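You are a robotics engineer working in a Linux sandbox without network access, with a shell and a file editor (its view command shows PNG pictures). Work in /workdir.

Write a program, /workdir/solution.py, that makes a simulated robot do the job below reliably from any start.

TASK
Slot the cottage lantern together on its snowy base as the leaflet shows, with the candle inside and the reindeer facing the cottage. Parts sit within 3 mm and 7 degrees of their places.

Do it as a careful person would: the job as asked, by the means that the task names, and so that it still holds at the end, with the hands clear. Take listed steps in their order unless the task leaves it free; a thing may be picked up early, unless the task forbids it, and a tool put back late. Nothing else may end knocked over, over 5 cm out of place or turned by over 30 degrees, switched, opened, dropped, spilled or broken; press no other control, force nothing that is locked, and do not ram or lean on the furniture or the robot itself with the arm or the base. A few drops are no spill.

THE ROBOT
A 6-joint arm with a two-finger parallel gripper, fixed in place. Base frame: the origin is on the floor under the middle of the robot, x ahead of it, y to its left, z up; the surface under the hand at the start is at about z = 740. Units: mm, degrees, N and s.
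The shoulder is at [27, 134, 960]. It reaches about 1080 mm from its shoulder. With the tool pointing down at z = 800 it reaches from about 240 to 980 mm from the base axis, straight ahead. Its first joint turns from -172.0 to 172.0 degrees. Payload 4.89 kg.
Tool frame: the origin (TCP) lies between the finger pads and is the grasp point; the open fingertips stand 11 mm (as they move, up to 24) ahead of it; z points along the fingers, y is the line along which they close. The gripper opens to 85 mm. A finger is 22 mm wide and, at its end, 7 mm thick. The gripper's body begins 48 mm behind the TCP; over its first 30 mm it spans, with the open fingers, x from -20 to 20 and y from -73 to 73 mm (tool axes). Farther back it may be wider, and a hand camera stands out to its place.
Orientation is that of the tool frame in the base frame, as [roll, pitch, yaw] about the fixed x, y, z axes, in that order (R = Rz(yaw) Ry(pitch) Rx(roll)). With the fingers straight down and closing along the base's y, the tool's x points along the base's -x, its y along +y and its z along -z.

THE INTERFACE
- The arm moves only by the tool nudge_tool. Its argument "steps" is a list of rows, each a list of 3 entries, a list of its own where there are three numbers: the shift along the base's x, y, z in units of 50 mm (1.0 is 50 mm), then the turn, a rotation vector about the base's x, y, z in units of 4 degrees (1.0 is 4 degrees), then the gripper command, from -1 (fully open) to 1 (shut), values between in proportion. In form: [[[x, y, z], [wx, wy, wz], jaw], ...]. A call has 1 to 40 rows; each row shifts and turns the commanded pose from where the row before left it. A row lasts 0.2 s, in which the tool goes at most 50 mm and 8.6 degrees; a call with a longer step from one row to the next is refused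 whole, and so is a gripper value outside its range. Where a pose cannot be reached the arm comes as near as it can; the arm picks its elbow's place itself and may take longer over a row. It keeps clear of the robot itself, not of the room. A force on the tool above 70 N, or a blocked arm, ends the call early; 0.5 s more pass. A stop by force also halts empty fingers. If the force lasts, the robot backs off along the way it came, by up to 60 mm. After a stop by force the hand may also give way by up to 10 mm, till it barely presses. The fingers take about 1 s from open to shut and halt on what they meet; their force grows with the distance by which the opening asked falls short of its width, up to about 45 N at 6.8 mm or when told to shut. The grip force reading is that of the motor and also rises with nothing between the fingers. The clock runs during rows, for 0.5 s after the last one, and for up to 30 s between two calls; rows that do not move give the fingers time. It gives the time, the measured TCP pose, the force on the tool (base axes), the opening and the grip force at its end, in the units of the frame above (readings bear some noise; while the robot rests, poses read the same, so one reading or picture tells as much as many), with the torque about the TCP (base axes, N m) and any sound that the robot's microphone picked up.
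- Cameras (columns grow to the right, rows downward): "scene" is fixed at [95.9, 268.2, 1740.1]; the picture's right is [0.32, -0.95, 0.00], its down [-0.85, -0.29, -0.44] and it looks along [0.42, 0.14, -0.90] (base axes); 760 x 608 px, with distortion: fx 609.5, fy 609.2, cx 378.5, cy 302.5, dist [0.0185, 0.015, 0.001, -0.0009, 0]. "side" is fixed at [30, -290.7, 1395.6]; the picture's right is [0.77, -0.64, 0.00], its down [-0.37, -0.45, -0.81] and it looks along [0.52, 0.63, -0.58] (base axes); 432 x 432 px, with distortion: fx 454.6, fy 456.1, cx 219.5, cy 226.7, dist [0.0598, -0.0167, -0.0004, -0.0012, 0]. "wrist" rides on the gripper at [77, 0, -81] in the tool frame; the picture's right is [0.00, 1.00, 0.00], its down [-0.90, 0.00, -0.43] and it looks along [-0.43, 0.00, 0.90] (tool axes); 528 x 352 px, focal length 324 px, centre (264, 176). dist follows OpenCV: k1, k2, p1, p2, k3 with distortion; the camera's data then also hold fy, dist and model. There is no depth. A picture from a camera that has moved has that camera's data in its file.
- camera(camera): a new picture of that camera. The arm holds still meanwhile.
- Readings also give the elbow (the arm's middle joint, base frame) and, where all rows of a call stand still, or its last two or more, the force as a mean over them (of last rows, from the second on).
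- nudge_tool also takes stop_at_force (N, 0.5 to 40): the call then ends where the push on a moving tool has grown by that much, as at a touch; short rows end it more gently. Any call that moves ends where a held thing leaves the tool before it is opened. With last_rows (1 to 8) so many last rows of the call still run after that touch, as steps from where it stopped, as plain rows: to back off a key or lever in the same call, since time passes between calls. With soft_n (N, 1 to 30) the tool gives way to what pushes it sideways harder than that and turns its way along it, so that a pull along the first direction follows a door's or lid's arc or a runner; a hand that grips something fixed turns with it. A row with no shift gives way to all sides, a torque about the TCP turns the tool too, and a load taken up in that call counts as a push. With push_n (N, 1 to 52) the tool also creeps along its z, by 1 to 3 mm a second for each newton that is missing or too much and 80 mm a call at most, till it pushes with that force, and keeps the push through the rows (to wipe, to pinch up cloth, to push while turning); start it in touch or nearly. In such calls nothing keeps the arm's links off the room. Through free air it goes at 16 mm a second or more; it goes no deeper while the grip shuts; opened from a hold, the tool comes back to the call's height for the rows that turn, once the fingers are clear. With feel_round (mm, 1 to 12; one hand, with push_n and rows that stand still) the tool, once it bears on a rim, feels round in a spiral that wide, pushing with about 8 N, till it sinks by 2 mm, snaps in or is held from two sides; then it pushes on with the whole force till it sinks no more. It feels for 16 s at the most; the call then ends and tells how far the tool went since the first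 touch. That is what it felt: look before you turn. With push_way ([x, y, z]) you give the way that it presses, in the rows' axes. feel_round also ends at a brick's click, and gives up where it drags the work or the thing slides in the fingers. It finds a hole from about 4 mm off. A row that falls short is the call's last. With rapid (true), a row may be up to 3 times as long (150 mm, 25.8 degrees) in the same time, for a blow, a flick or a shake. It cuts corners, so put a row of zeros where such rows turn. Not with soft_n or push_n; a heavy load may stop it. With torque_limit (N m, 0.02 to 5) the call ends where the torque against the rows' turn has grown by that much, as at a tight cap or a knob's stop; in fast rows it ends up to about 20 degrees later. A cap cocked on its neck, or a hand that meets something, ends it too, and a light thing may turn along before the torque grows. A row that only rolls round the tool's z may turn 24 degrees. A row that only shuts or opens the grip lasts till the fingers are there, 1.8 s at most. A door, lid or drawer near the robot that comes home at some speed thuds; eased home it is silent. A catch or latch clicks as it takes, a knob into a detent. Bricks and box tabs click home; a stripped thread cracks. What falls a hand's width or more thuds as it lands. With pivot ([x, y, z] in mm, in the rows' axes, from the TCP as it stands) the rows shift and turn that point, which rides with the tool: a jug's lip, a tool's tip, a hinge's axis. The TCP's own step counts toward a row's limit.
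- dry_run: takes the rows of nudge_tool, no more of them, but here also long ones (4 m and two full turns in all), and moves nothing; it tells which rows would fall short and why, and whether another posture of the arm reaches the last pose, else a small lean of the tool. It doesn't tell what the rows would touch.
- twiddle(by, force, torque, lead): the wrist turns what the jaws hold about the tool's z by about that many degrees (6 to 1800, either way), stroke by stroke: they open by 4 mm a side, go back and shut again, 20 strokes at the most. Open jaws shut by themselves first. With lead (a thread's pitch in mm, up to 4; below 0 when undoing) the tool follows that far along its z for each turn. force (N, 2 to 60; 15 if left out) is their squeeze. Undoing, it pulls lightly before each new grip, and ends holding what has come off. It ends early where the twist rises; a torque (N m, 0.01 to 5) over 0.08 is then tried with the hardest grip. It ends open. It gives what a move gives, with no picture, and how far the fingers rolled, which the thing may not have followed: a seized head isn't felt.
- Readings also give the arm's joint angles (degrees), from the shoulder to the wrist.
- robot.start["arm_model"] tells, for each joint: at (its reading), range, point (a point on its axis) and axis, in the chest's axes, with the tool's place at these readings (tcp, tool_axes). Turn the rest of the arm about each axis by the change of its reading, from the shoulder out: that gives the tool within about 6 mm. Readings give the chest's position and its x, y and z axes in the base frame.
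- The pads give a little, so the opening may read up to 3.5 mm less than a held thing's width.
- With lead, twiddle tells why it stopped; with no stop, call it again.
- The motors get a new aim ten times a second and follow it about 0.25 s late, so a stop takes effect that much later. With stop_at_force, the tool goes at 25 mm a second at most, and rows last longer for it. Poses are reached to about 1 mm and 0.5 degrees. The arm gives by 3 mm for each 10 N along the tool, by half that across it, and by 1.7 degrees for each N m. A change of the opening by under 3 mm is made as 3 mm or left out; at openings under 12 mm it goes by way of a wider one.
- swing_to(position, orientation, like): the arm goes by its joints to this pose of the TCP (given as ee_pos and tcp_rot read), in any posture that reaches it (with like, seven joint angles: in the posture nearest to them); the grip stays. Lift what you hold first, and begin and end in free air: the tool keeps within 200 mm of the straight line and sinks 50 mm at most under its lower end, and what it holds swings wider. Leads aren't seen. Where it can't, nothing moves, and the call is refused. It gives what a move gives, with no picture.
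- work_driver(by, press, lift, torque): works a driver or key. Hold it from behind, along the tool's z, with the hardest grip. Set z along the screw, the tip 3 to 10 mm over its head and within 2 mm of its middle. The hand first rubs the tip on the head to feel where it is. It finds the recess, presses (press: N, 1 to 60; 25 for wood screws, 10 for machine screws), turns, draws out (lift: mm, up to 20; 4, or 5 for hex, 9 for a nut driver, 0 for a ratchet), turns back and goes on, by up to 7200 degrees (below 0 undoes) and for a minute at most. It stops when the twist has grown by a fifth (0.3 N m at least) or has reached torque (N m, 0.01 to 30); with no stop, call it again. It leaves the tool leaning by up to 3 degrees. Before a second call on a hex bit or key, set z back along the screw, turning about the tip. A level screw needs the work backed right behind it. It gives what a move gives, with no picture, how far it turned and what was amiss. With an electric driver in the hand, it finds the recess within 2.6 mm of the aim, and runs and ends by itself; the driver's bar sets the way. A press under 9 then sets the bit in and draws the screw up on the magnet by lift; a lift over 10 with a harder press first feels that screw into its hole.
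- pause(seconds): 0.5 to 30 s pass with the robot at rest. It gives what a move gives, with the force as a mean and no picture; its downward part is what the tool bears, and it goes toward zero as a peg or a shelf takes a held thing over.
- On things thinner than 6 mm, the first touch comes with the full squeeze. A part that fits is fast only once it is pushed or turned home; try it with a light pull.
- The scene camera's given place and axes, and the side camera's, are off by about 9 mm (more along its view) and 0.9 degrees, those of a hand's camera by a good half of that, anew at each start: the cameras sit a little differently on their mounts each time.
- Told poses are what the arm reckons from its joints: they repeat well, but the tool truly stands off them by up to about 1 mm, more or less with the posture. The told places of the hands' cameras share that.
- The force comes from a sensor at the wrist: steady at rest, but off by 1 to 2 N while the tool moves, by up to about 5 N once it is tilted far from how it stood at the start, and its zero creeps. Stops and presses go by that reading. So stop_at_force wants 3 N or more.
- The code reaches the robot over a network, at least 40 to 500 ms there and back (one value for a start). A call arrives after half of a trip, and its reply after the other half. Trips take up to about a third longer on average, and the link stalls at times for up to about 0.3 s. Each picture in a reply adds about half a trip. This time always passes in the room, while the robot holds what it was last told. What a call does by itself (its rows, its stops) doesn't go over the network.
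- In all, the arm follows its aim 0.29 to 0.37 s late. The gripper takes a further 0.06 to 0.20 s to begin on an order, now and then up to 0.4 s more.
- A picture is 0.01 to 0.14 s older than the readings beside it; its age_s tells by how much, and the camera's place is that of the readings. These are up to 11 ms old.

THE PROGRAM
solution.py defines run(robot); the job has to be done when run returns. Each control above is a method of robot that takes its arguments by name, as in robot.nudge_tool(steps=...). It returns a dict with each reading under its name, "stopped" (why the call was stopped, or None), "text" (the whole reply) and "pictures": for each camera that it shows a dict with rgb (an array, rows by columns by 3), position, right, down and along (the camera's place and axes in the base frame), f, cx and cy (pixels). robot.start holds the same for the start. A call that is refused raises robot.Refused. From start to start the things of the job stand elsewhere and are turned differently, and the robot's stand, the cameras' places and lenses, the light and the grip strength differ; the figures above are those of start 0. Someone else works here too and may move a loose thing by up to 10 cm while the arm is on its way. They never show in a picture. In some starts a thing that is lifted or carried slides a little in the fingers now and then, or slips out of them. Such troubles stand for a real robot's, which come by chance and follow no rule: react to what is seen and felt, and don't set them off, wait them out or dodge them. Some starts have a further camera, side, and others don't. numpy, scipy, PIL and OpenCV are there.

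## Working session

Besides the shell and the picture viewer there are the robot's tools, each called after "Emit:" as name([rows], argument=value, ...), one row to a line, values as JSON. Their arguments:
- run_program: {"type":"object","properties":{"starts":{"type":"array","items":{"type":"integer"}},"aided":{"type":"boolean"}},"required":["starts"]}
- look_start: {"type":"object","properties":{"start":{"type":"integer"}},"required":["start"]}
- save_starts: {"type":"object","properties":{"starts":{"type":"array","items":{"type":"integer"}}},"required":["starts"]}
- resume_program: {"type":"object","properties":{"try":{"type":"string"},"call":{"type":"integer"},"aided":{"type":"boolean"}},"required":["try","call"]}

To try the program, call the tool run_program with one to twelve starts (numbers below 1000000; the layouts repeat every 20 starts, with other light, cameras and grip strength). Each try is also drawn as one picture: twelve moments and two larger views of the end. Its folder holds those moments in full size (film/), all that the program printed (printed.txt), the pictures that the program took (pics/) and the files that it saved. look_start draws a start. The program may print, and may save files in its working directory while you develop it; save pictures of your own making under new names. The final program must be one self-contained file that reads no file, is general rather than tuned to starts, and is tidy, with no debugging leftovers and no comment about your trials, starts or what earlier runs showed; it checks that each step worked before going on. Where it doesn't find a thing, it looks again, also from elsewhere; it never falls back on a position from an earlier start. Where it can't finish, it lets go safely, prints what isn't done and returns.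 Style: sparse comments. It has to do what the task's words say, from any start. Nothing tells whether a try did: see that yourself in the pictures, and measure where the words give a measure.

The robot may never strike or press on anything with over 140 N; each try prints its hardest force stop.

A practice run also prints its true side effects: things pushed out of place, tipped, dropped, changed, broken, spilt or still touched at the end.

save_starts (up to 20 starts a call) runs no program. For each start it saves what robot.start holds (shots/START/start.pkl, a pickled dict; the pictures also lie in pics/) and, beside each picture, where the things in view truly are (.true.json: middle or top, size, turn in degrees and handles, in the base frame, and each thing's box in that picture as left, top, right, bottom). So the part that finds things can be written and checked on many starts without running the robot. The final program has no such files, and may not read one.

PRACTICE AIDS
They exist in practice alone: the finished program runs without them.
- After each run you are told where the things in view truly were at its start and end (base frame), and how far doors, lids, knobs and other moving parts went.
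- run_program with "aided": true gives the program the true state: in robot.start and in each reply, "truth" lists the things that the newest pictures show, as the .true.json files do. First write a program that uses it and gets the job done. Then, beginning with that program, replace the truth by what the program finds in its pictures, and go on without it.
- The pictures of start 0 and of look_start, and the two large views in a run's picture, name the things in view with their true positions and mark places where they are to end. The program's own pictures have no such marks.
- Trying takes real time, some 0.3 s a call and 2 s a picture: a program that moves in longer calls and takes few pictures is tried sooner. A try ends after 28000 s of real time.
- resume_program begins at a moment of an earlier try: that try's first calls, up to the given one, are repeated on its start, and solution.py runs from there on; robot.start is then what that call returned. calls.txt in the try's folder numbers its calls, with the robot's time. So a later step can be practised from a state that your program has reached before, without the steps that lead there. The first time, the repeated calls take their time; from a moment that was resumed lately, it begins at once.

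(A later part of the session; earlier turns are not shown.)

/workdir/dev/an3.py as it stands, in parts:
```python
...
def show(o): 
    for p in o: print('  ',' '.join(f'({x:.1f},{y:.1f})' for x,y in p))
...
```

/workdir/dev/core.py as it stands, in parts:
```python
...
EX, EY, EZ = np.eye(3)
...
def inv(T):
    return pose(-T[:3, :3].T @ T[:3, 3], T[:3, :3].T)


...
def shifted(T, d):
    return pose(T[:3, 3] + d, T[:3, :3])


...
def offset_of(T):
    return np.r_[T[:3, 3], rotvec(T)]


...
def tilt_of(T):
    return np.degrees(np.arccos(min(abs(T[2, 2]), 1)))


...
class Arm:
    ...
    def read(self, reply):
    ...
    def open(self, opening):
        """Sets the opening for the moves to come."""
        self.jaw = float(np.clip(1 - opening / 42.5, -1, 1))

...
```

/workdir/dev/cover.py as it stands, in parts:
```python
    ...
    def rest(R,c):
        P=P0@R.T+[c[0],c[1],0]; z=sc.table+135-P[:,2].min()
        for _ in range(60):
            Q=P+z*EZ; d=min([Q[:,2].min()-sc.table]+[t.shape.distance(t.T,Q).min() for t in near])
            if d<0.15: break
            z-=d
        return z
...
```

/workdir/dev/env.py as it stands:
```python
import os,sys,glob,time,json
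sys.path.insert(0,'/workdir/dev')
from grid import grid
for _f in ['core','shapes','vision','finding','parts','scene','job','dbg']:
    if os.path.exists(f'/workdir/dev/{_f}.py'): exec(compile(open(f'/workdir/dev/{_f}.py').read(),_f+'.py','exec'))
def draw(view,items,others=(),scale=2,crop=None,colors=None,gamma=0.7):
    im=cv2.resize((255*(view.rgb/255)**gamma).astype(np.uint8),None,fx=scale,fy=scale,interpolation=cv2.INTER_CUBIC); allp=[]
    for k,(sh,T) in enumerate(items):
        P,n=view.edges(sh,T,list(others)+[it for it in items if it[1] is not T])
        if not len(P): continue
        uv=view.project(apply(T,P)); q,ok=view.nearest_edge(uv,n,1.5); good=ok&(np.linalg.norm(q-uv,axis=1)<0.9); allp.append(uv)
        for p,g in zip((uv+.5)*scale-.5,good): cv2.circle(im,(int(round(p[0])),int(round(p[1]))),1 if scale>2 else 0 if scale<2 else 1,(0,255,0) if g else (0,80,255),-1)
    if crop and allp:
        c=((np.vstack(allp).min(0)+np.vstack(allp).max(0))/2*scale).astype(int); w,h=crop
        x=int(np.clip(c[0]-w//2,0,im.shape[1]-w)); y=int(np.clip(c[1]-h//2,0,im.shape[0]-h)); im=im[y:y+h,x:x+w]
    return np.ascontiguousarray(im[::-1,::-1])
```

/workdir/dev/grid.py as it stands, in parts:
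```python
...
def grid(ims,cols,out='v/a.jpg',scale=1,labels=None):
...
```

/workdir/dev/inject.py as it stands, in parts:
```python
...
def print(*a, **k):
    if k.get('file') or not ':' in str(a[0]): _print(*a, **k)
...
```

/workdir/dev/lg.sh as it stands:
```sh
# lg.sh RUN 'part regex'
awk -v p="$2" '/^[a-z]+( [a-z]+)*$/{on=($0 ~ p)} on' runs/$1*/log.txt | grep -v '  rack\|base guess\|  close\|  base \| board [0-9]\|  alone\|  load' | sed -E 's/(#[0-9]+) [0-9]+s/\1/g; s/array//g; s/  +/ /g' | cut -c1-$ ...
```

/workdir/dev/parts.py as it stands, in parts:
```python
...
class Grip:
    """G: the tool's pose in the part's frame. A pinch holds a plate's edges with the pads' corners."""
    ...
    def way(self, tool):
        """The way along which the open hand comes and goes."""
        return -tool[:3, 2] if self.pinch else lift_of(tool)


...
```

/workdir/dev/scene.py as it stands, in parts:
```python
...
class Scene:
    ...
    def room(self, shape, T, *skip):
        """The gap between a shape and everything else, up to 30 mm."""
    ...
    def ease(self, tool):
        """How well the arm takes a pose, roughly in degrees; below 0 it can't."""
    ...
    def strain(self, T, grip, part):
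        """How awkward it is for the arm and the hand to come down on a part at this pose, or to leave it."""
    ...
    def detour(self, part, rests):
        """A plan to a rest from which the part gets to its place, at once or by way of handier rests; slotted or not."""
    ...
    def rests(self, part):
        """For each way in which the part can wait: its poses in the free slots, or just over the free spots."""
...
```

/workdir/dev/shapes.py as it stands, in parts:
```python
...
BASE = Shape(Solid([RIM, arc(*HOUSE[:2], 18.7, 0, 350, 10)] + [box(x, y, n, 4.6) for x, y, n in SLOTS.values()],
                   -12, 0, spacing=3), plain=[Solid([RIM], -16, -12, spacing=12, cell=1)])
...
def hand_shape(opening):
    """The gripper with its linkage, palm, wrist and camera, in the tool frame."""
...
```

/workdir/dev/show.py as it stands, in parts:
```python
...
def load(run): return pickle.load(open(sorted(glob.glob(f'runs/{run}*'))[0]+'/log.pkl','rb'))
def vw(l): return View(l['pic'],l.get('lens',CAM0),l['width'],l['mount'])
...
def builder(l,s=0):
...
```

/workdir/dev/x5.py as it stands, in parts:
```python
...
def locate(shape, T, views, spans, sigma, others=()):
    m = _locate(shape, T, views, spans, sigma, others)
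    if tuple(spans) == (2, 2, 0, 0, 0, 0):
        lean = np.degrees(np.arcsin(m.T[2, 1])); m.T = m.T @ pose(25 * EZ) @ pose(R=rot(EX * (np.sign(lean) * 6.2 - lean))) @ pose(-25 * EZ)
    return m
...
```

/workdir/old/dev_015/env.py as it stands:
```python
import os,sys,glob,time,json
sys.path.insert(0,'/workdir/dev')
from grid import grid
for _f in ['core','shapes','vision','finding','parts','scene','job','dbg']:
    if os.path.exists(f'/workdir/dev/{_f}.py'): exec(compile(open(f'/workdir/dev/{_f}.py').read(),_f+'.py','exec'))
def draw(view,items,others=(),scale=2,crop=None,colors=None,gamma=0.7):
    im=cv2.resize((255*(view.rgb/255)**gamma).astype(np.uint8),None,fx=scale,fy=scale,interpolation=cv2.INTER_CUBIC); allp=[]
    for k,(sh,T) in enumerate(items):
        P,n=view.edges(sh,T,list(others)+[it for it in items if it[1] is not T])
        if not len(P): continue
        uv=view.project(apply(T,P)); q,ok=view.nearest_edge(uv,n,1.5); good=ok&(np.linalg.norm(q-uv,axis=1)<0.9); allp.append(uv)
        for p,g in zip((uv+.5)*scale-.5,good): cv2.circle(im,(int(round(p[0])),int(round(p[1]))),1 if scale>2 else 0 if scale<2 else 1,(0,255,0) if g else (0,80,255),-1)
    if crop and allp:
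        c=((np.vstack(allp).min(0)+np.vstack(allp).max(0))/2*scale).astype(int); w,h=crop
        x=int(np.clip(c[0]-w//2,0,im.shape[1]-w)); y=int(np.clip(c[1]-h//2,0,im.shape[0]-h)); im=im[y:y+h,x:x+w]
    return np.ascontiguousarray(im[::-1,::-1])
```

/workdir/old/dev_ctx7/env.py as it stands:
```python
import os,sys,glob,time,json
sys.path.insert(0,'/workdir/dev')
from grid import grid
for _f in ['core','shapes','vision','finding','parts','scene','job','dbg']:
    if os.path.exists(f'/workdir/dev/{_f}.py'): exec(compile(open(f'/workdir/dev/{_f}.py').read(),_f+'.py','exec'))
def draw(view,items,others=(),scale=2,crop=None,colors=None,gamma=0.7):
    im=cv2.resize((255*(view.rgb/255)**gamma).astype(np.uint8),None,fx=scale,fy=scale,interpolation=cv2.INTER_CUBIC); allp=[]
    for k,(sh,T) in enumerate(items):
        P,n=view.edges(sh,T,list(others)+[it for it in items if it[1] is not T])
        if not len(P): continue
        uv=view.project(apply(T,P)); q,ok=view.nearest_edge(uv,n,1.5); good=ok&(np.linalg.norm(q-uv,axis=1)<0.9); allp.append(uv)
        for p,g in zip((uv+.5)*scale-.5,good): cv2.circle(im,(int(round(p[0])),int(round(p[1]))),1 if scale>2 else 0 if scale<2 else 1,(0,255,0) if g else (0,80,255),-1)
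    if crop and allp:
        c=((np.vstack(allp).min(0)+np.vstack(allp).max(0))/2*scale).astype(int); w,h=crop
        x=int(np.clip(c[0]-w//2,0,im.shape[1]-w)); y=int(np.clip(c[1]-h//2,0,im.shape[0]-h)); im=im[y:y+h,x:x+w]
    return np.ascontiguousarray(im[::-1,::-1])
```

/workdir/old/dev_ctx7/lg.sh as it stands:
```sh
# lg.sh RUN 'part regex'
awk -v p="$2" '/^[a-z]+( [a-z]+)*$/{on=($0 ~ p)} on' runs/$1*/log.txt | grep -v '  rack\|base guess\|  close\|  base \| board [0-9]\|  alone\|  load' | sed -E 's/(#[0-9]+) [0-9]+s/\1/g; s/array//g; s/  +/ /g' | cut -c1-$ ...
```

```bash
cd /workdir; bash dev/lg.sh 025_start62 'right wall|tabbed' 120 | grep -v "sight\|spot\|^ out" | cut -c1-105
```

```text
right wall
 near [ 0.6 -0.9 0.5 -0.4 -0.2 -0.3] tilt 0 grip 4 False [ 0. 0. 54.4]
 grip 4.1 force [ 2.1 0.8 -0.3] err [ 0.1 -0.1 0. -0.1 0.3 0.2]
TROUBLE right wall it slipped out of the fingers
 found right wall [561.7 712. 784.2 -48. 50.5 93.7] 61 ('err', ([ 1. , -1.5, 0.4]), 61)
 near [ 0.2 -0.2 0.1 0.1 -0. -0.2] tilt 16 grip 4 False [25.6 0. 36.2]
 grip 4.1 force [0.7 1.2 0.4] err [ 1. -0.1 -0.1 -0.2 0.1 0.2]
#51 rest 1 True (([577.7, 603.2, 786. , 76.9, -64.1, 76.9]), 15)
 seat (0, 0) [60.4 -0.4 0. -0.2 -0.2 0.1] -> [44.2 -1.8 0.4 -0.2 0.1 0.3] F [ 1.3 -0.4 2.1] True
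 seat (0, 4) [60.6 3.9 0.3 -0.3 -0.2 -0.1] -> [51.7 2.8 0.4 -0.3 -0.1 0.1] F [ 0.1 -0.4 1.1] True
 seat (0, 0) [68.7 -0.7 0.2 -0.3 0.3 -0.1] -> [51.5 -1.8 0.3 -0.3 0.2 0.2] F [ 0.5 -0.1 1.6] True
 seat (0, 0.8) [68.2 1.7 -0.6 0.2 0. -0.3] -> [51.8 0.5 -1.1 0.2 -0.2 0.1] F [0.1 0.6 0.8] True
 seat (0, -0.8) [68.7 -0.2 -0.2 0.2 -0.2 0.1] -> [51.6 -1.2 -0.3 0.2 -0.2 0.1] F [1.3 1.5 0.5] True
 seat (1.5, 0) [68.1 0.5 -2.2 0.2 -0.2 0.1] -> [51.7 -0. -2. 0.2 -0.2 0.1] F [0.4 0.8 0.6] True
 seat (-1.5, 0) [68.2 -0.4 2. -0.3 0.3 -0.2] -> [51.3 -1.2 1.7 -0.3 0.3 0.2] F [0.2 1. 0.3] True
 seat (0, 1.6) [68.5 1.5 0.6 -0.3 0. -0.3] -> [51.5 0.3 0.2 -0.3 -0.1 -0. ] F [-0.2 0.7 1.4] True
 seat (0, -1.6) [68.2 -1.9 0.6 -0.3 -0.1 -0. ] -> [51.3 -3.1 0.1 -0.3 0. 0.3] F [0.2 0.3 0.8] True
 seat (1.5, 0.8) [68. 0.5 -1. -0.3 0.1 -0.3] -> [50.9 -0.6 -1.2 -0.4 0.1 0.1] F [ 0.3 -0.3 0.7] True
 seat (-1.5, -0.8) [67.9 -1.7 1.8 -0.3 0.1 0.1] -> [50.9 -2.3 1.9 -0.3 0.1 0.1] F [0.9 1.1 0.3] True
 seat (3, 0) [67.7 -0.6 -2.8 -0.3 0.1 -0. ] -> [51. -1.3 -2.9 -0.3 0. 0.4] F [-0.4 1.3 0.1] True
 seat (-3, 0) [67.8 -0. 3. -0.3 0.2 -0.3] -> [50.9 -1.2 3.2 -0.3 0.1 -0.1] F [-0.4 0.8 1.5] True
 rest 4 True False
 rest 8 True (([587.8, 545.6, 786. , -61.5, -73.9, -61.6]), 15)
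 seat (0, 0) [65.1 0.4 0.2 -0.1 -0.4 -0.3] -> [51.4 1.2 1. -0.1 -0.3 -0.3] F [1. 0.1 0.2] True
 seat (0, 4) [68.1 3.9 0.4 -0.1 -0.4 -0.3] -> [51.4 4.9 0.9 -0.1 -0.2 -0.5] F [ 0.7 -0.5 -0.4] True
 seat (0, 0) [67.8 0. 0.5 -0.1 0. -0.1] -> [51.3 0.7 0.8 -0.1 0.1 -0.1] F [0.5 0.3 0.5] True
 seat (0, 0.8) [67.8 0.1 0.1 -0.1 0. -0.1] -> [51.3 1.7 1.2 -0.1 0.1 -0.1] F [1.7 0.7 0.1] True
 seat (0, -0.8) [68.3 -1. 0.3 -0.1 0. -0.1] -> [51.4 -0. 1.1 -0.1 0.1 -0.1] F [ 1.3 -0.1 0.1] True
 seat (1.5, 0) [68.4 -0. -1.4 -0.1 0. -0.1] -> [51.5 1. -1. -0.1 0.1 -0.1] F [1.4 0.5 0.3] True
 seat (-1.5, 0) [67.9 0.4 2.3 -0.1 0. -0.1] -> [51.2 0.5 2.3 -0.1 0.2 -0.4] F [ 1.5 0.4 -0.2] True
TROUBLE right wall it slipped out of the fingers
 found right wall [589.3 535.7 797.3 -87.2 73. 69.1] 77 ('err', ([ 0.3, -1.2, -0.4]), 103)
 near [ 0.3 -0.4 -0.1 -0.4 -0.1 -0.2] tilt 13 grip 4 False [22.4 0. 29.3]
 grip 4.1 force [ 0.6 0.2 -0.6] err [ 0. 1.1 -0.2 0.2 0.2 0.2]
#62 rest 1 True (([577.3, 603.4, 786.1, 76.9, -64.1, 76.9]), 0)
 seat (0, 0) [21.5 -0.4 0.3 -0.1 0.1 -0. ] -> [-1.4 -0.5 0.6 0. 0.2 -0. ] F [-0.3 -0.9 7.6] False
 near [ 0.2 -0. 0.1 0. -0.1 0.4] tilt 45 grip 4 False [ 8.8 0. 43.8]
 grip 4.1 force [0.8 1.4 1.2] err [-0.1 0.8 0.2 0.1 -0.1 -0.1]
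TROUBLE right wall it slipped out of the fingers
 found right wall [578. 601.5 785. 61.1 74.1 -62.1] 90 ('err', ([ 0.3, -1.3, 0.2]), 90)
 near [-0.1 -0.1 0. -0. 0. 0.1] tilt 45 grip 4 False [ 8.8 0. 43.8]
 grip 4.1 force [0.2 0.8 1.2] err [-1.2 0.8 0.1 0. -0. 0.1]
#74 rest 1 True (([582.7, 574.8, 744. , 0.1, 0. , -79.5]), 45)
 seat (0, 0) [-0.2 -0.2 21.3 -0.1 0.3 -0. ] -> [-0.8 -0. 0.2 -0. 0.2 -0.1] F [-1.8 2. 9. ] False
 near [-0.1 0. -0.1 -0.1 0.1 0.2] tilt 0 grip 4 False [ 0. 0. 54.4]
 grip 4.1 force [ 0.9 1.1 -0.1] err [ 0. 0.1 -0.8 0.1 -0.1 -0.1]
 seat (0, 0) [ 0.2 0.4 68.9 0.1 0. 0.2] -> [-0.2 0.4 30.5 0.1 0. 0.2] F [1.3 0.6 0.4] True
 seat (0, 0.8) [-0.2 0.7 94.7 0.1 0. 0.2] -> [-0.2 0.9 30.1 0.1 0. 0.2] F [1.1 0.2 0.4] True
 seat (0, -0.8) [-0.5 -1.1 94.5 0.1 0. 0.2] -> [ 0.4 -1.2 0.2 -0.2 0.1 0.1] F [0.3 0.7 0.1] True

tabbed fir half
 near [-0.1 -0.1 0.3 0.3 -0.1 0.1] tilt 0 grip 4 False [ 0. 0. 42.4]
 grip 4.1 force [ 1.5 0.8 -0.9] err [ 0.4 -0.1 -0.1 -0.3 -0.1 0.4]
TROUBLE tabbed fir half it slipped out of the fingers
 found tabbed fir half [ 603.6 130.2 760.6 -103.5 -8.5 12.9] 76 ('err', ([ 0. , -1.1, -0. ]), 104)
 near [ 0.1 0.1 0.1 0.3 -0.2 0.1] tilt 14 grip 34 True [ 0. 22.1 55. ]
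 pinch False [ 1.7 0.6 -0.7] [-0.2 0. -2.7] [ 0. 0. -2.2]
 grip 34.0 force [1.2 0.2 2.5] err [-0.7 -0.2 2.1 -0.2 -0.4 0.2]
 rest 1 False False
 rest 10 True False
 rest 8 True False
 rest 120 False False
 rest 180 False False
 down [-0.1 0.3 -0.7 0.3 -0.2 -0.1] [ 1.3 0.3 -0.7] True
 near [ 0.1 0.2 0.1 0.3 -0.2 0.1] tilt 14 grip 34 True [ 0. 22.1 55. ]
 pinch False [1.7 0. 0.1] [ 0.4 0.4 -2.8] [ 0. 0. -2.2]
 grip 34.0 force [ 1.5 -0.3 2.1] err [-0.7 0. 2.2 -0. 0.1 -0.3]
 rest 1 False (([762. , 8.5, 743.1, 90. , 0. , 0. ]), 0)
 down [ 0.1 0.2 0. 0.2 0.1 -0.4] [1.1 0.7 0.3] True
 near [ 0.1 -0.1 -0.1 -0. -0. 0.3] tilt 60 grip 34 True [ 0. 20. 68.4]
 pinch False [-0.4 0.5 1.9] [ 0.8 -0.2 -1.7] [ 0. 0. -2.2]
 missed True 29.9 [-1.3 0.8 0.2 0.2 0.2 -0. ]
TROUBLE tabbed fir half the fingers didn't get hold of it
 near [ 0. -0. -0. 0.1 0.1 0.1] tilt 60 grip 34 True [ 0. -20. 68.4]
 pinch False [-0.6 1.5 1.7] [-0.5 0.1 -1.7] [ 0. 0. -2.2]
 grip 32.0 force [0.9 1.3 3.5] err [-1.2 -1. 0.3 0.2 0.2 -0.1]
TROUBLE tabbed fir half it slipped out of the fingers
 found tabbed fir half [694. 160.2 742.1 80.8 46.9 46.8] 90 ('err', ([ 0.2, -1.9, 0.1]), 90)
 near [ 0.2 -0.1 0.1 0.2 0.1 -0.2] tilt 0 grip 46 True [ 0. 20.6 30. ]
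 pinch False [0.8 0.8 0.9] [-0.1 -1. -2. ] [ 0. 0. -2.2]
 grip 45.9 force [ 0.6 -0.5 3.1] err [ 0.9 0.9 0.8 -0.1 0. 0.2]
 rest 1 False (([762. , 8.5, 743.1, 90. , 0. , 0. ]), 0)
 down [-0.2 -1.1 -0.6 0. -0.2 0. ] [2. 0. 0.3] True
 near [ 0.2 -0.1 0. 0.2 0. 0. ] tilt 60 grip 34 True [ 0. -20. 68.4]
 pinch False [-0.8 0.6 2.9] [-0.4 -0.6 -1.7] [ 0. 0. -2.2]
 missed True 27.5 [-1.2 -0.3 -0.2 0.1 0.3 -0. ]
TROUBLE tabbed fir half the fingers didn't get hold of it
 found tabbed fir half [760.7 28. 742.2 89.9 -0.4 -1.4] 90 ('err', ([ 0.1, -1.5, 0.3]), 90)
 near [-0. -0. 0. 0.2 0.1 -0.1] tilt 40 grip 34 True [ 0. 23.7 62. ]
 pinch False [-0.3 0.6 1. ] [-0.3 -0.6 -0.6] [ 0. 0. -2.2]
 missed True 28.6 [ 0.4 0.1 -1.6 0.2 0.4 -0.1]
TROUBLE tabbed fir half the fingers didn't get hold of it
 near [-0.3 0.2 0.2 -0.2 -0.1 -0.2] tilt 40 grip 34 True [ 0. 23.7 62. ]
 pinch False [0.2 1.8 1.1] [-0.4 -1.1 -1.2] [ 0. 0. -2.2]
 grip 31.6 force [-0.4 0.5 2.1] err [-1.1 -0.6 0.6 -0.1 0.1 0.1]
TROUBLE tabbed fir half it slipped out of the fingers
 found tabbed fir half [762.2 39.8 742. 89.9 -2.2 -2.8] 90 ('err', ([-0.6, -1.7, 0. ]), 90)
 near [-0.1 0. 0. -0.2 -0.1 -0.1] tilt 40 grip 34 True [ 0. 23.7 62. ]
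 pinch False [0.3 1.5 0.4] [ 0.9 0.3 -1. ] [ 0. 0. -2.2]
 missed True 29.2 [-0.3 0.5 0.9 -0.4 0.2 -0. ]
TROUBLE tabbed fir half the fingers didn't get hold of it
 near [ 0.2 -0.2 0. -0. -0.1 -0. ] tilt 40 grip 34 True [ 0. -23.7 62. ]
 pinch False [-0.3 1.1 0.6] [ 0.1 -0.2 -1.4] [ 0. 0. -2.2]
 missed True 27.2 [ 0.3 0. -0.9 0. 0.1 0.4]
TROUBLE tabbed fir half the fingers didn't get hold of it
```

```bash
cd /workdir; cat > /tmp/v1.py <<'E'
exec(open('/workdir/dev/show.py').read())
L=load('025_start74'); idx=[i for i,l in enumerate(L) if l['tag']=='set_down']; print(idx[:6])
l=L[idx[2]]; j=builder(l,14); sc=j.scene; p=j.P['left wall']; p.T=L[idx[2]-1]['things']['left wall']
(st,g,rest),sl=sc.detour(p,list(sc.rests(p))); print(offset_of(rest),sl,sc.strain(rest,g,p),tilt_of(rest@g.G))
for G in (g.G,inv(l['held']),inv(L[idx[2]+1]['held'])):
    tool=rest@G; gg=Grip(G,g.width,pinch=True)
    print(offset_of(inv(g.G)@G),[round(sc.room(hand_shape(gg.opening if i else gg.width),shifted(tool,b*gg.way(tool)+u*EZ),p),1) for i,(b,u) in enumerate(((0, 0), (0, 0), (12, 0), (30, 0), (55, 0), (55, 30), (55, 60)))],[sc.ease(shifted(tool,h*EZ)) for h in(0,70)])
L=load('025_start71'); ims=[]
for i in range(8,13):
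    l=L[i]; v=vw(l); m=locate(BASE,l['things']['base'],[v],(10,10,10,0,0,3),[20]*6); print(i,m.share,m.count,offset_of(m.T)); ims.append(cv2.resize(draw(v,[(BASE,m.T)]),None,fx=.6,fy=.6,interpolation=cv2.INTER_AREA))
grid(ims,3)
E
OMP_NUM_THREADS=1 python3 /tmp/v1.py
```

```text
[45, 46, 50, 51, 55, 62]
[669.4 562.5 785.4  66.9 -70.8  66.9] True 0.0 50.02422854289662
[0. 0. 0. 0. 0. 0.] [np.float64(6.8), np.float64(6.8), np.float64(15.6), np.float64(26.0), 30.0, 30.0, 30.0] [np.float64(31.054021015736453), np.float64(31.97391484351256)]
[-0.3  0.   1.2 -0.   0.1 -0. ] [np.float64(5.5), np.float64(5.5), np.float64(14.8), np.float64(26.8), 30.0, 30.0, 30.0] [np.float64(30.980477768312255), np.float64(32.08804953520138)]
[-0.6  0.4  1.3  0.1  0.5 -0.1] [np.float64(5.5), np.float64(5.5), np.float64(14.7), np.float64(27.1), 30.0, 30.0, 30.0] [np.float64(32.10408427669239), np.float64(32.29176626735497)]
8 1.0 395 [529.2 324.2 749.7  -0.1  -0.3 -22.1]
9 0.5 386 [524.4 312.6 757.9   2.9  -0.2 -22.3]
10 0.9948051948051948 385 [522.8 315.7 742.9  -0.1  -0.2 -22. ]
11 0.9840848806366048 377 [520.5 324.8 742.8   0.1  -0.2 -22. ]
12 0.6726804123711341 388 [517.5 327.8 746.9   0.2  -0.2 -22. ]
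```

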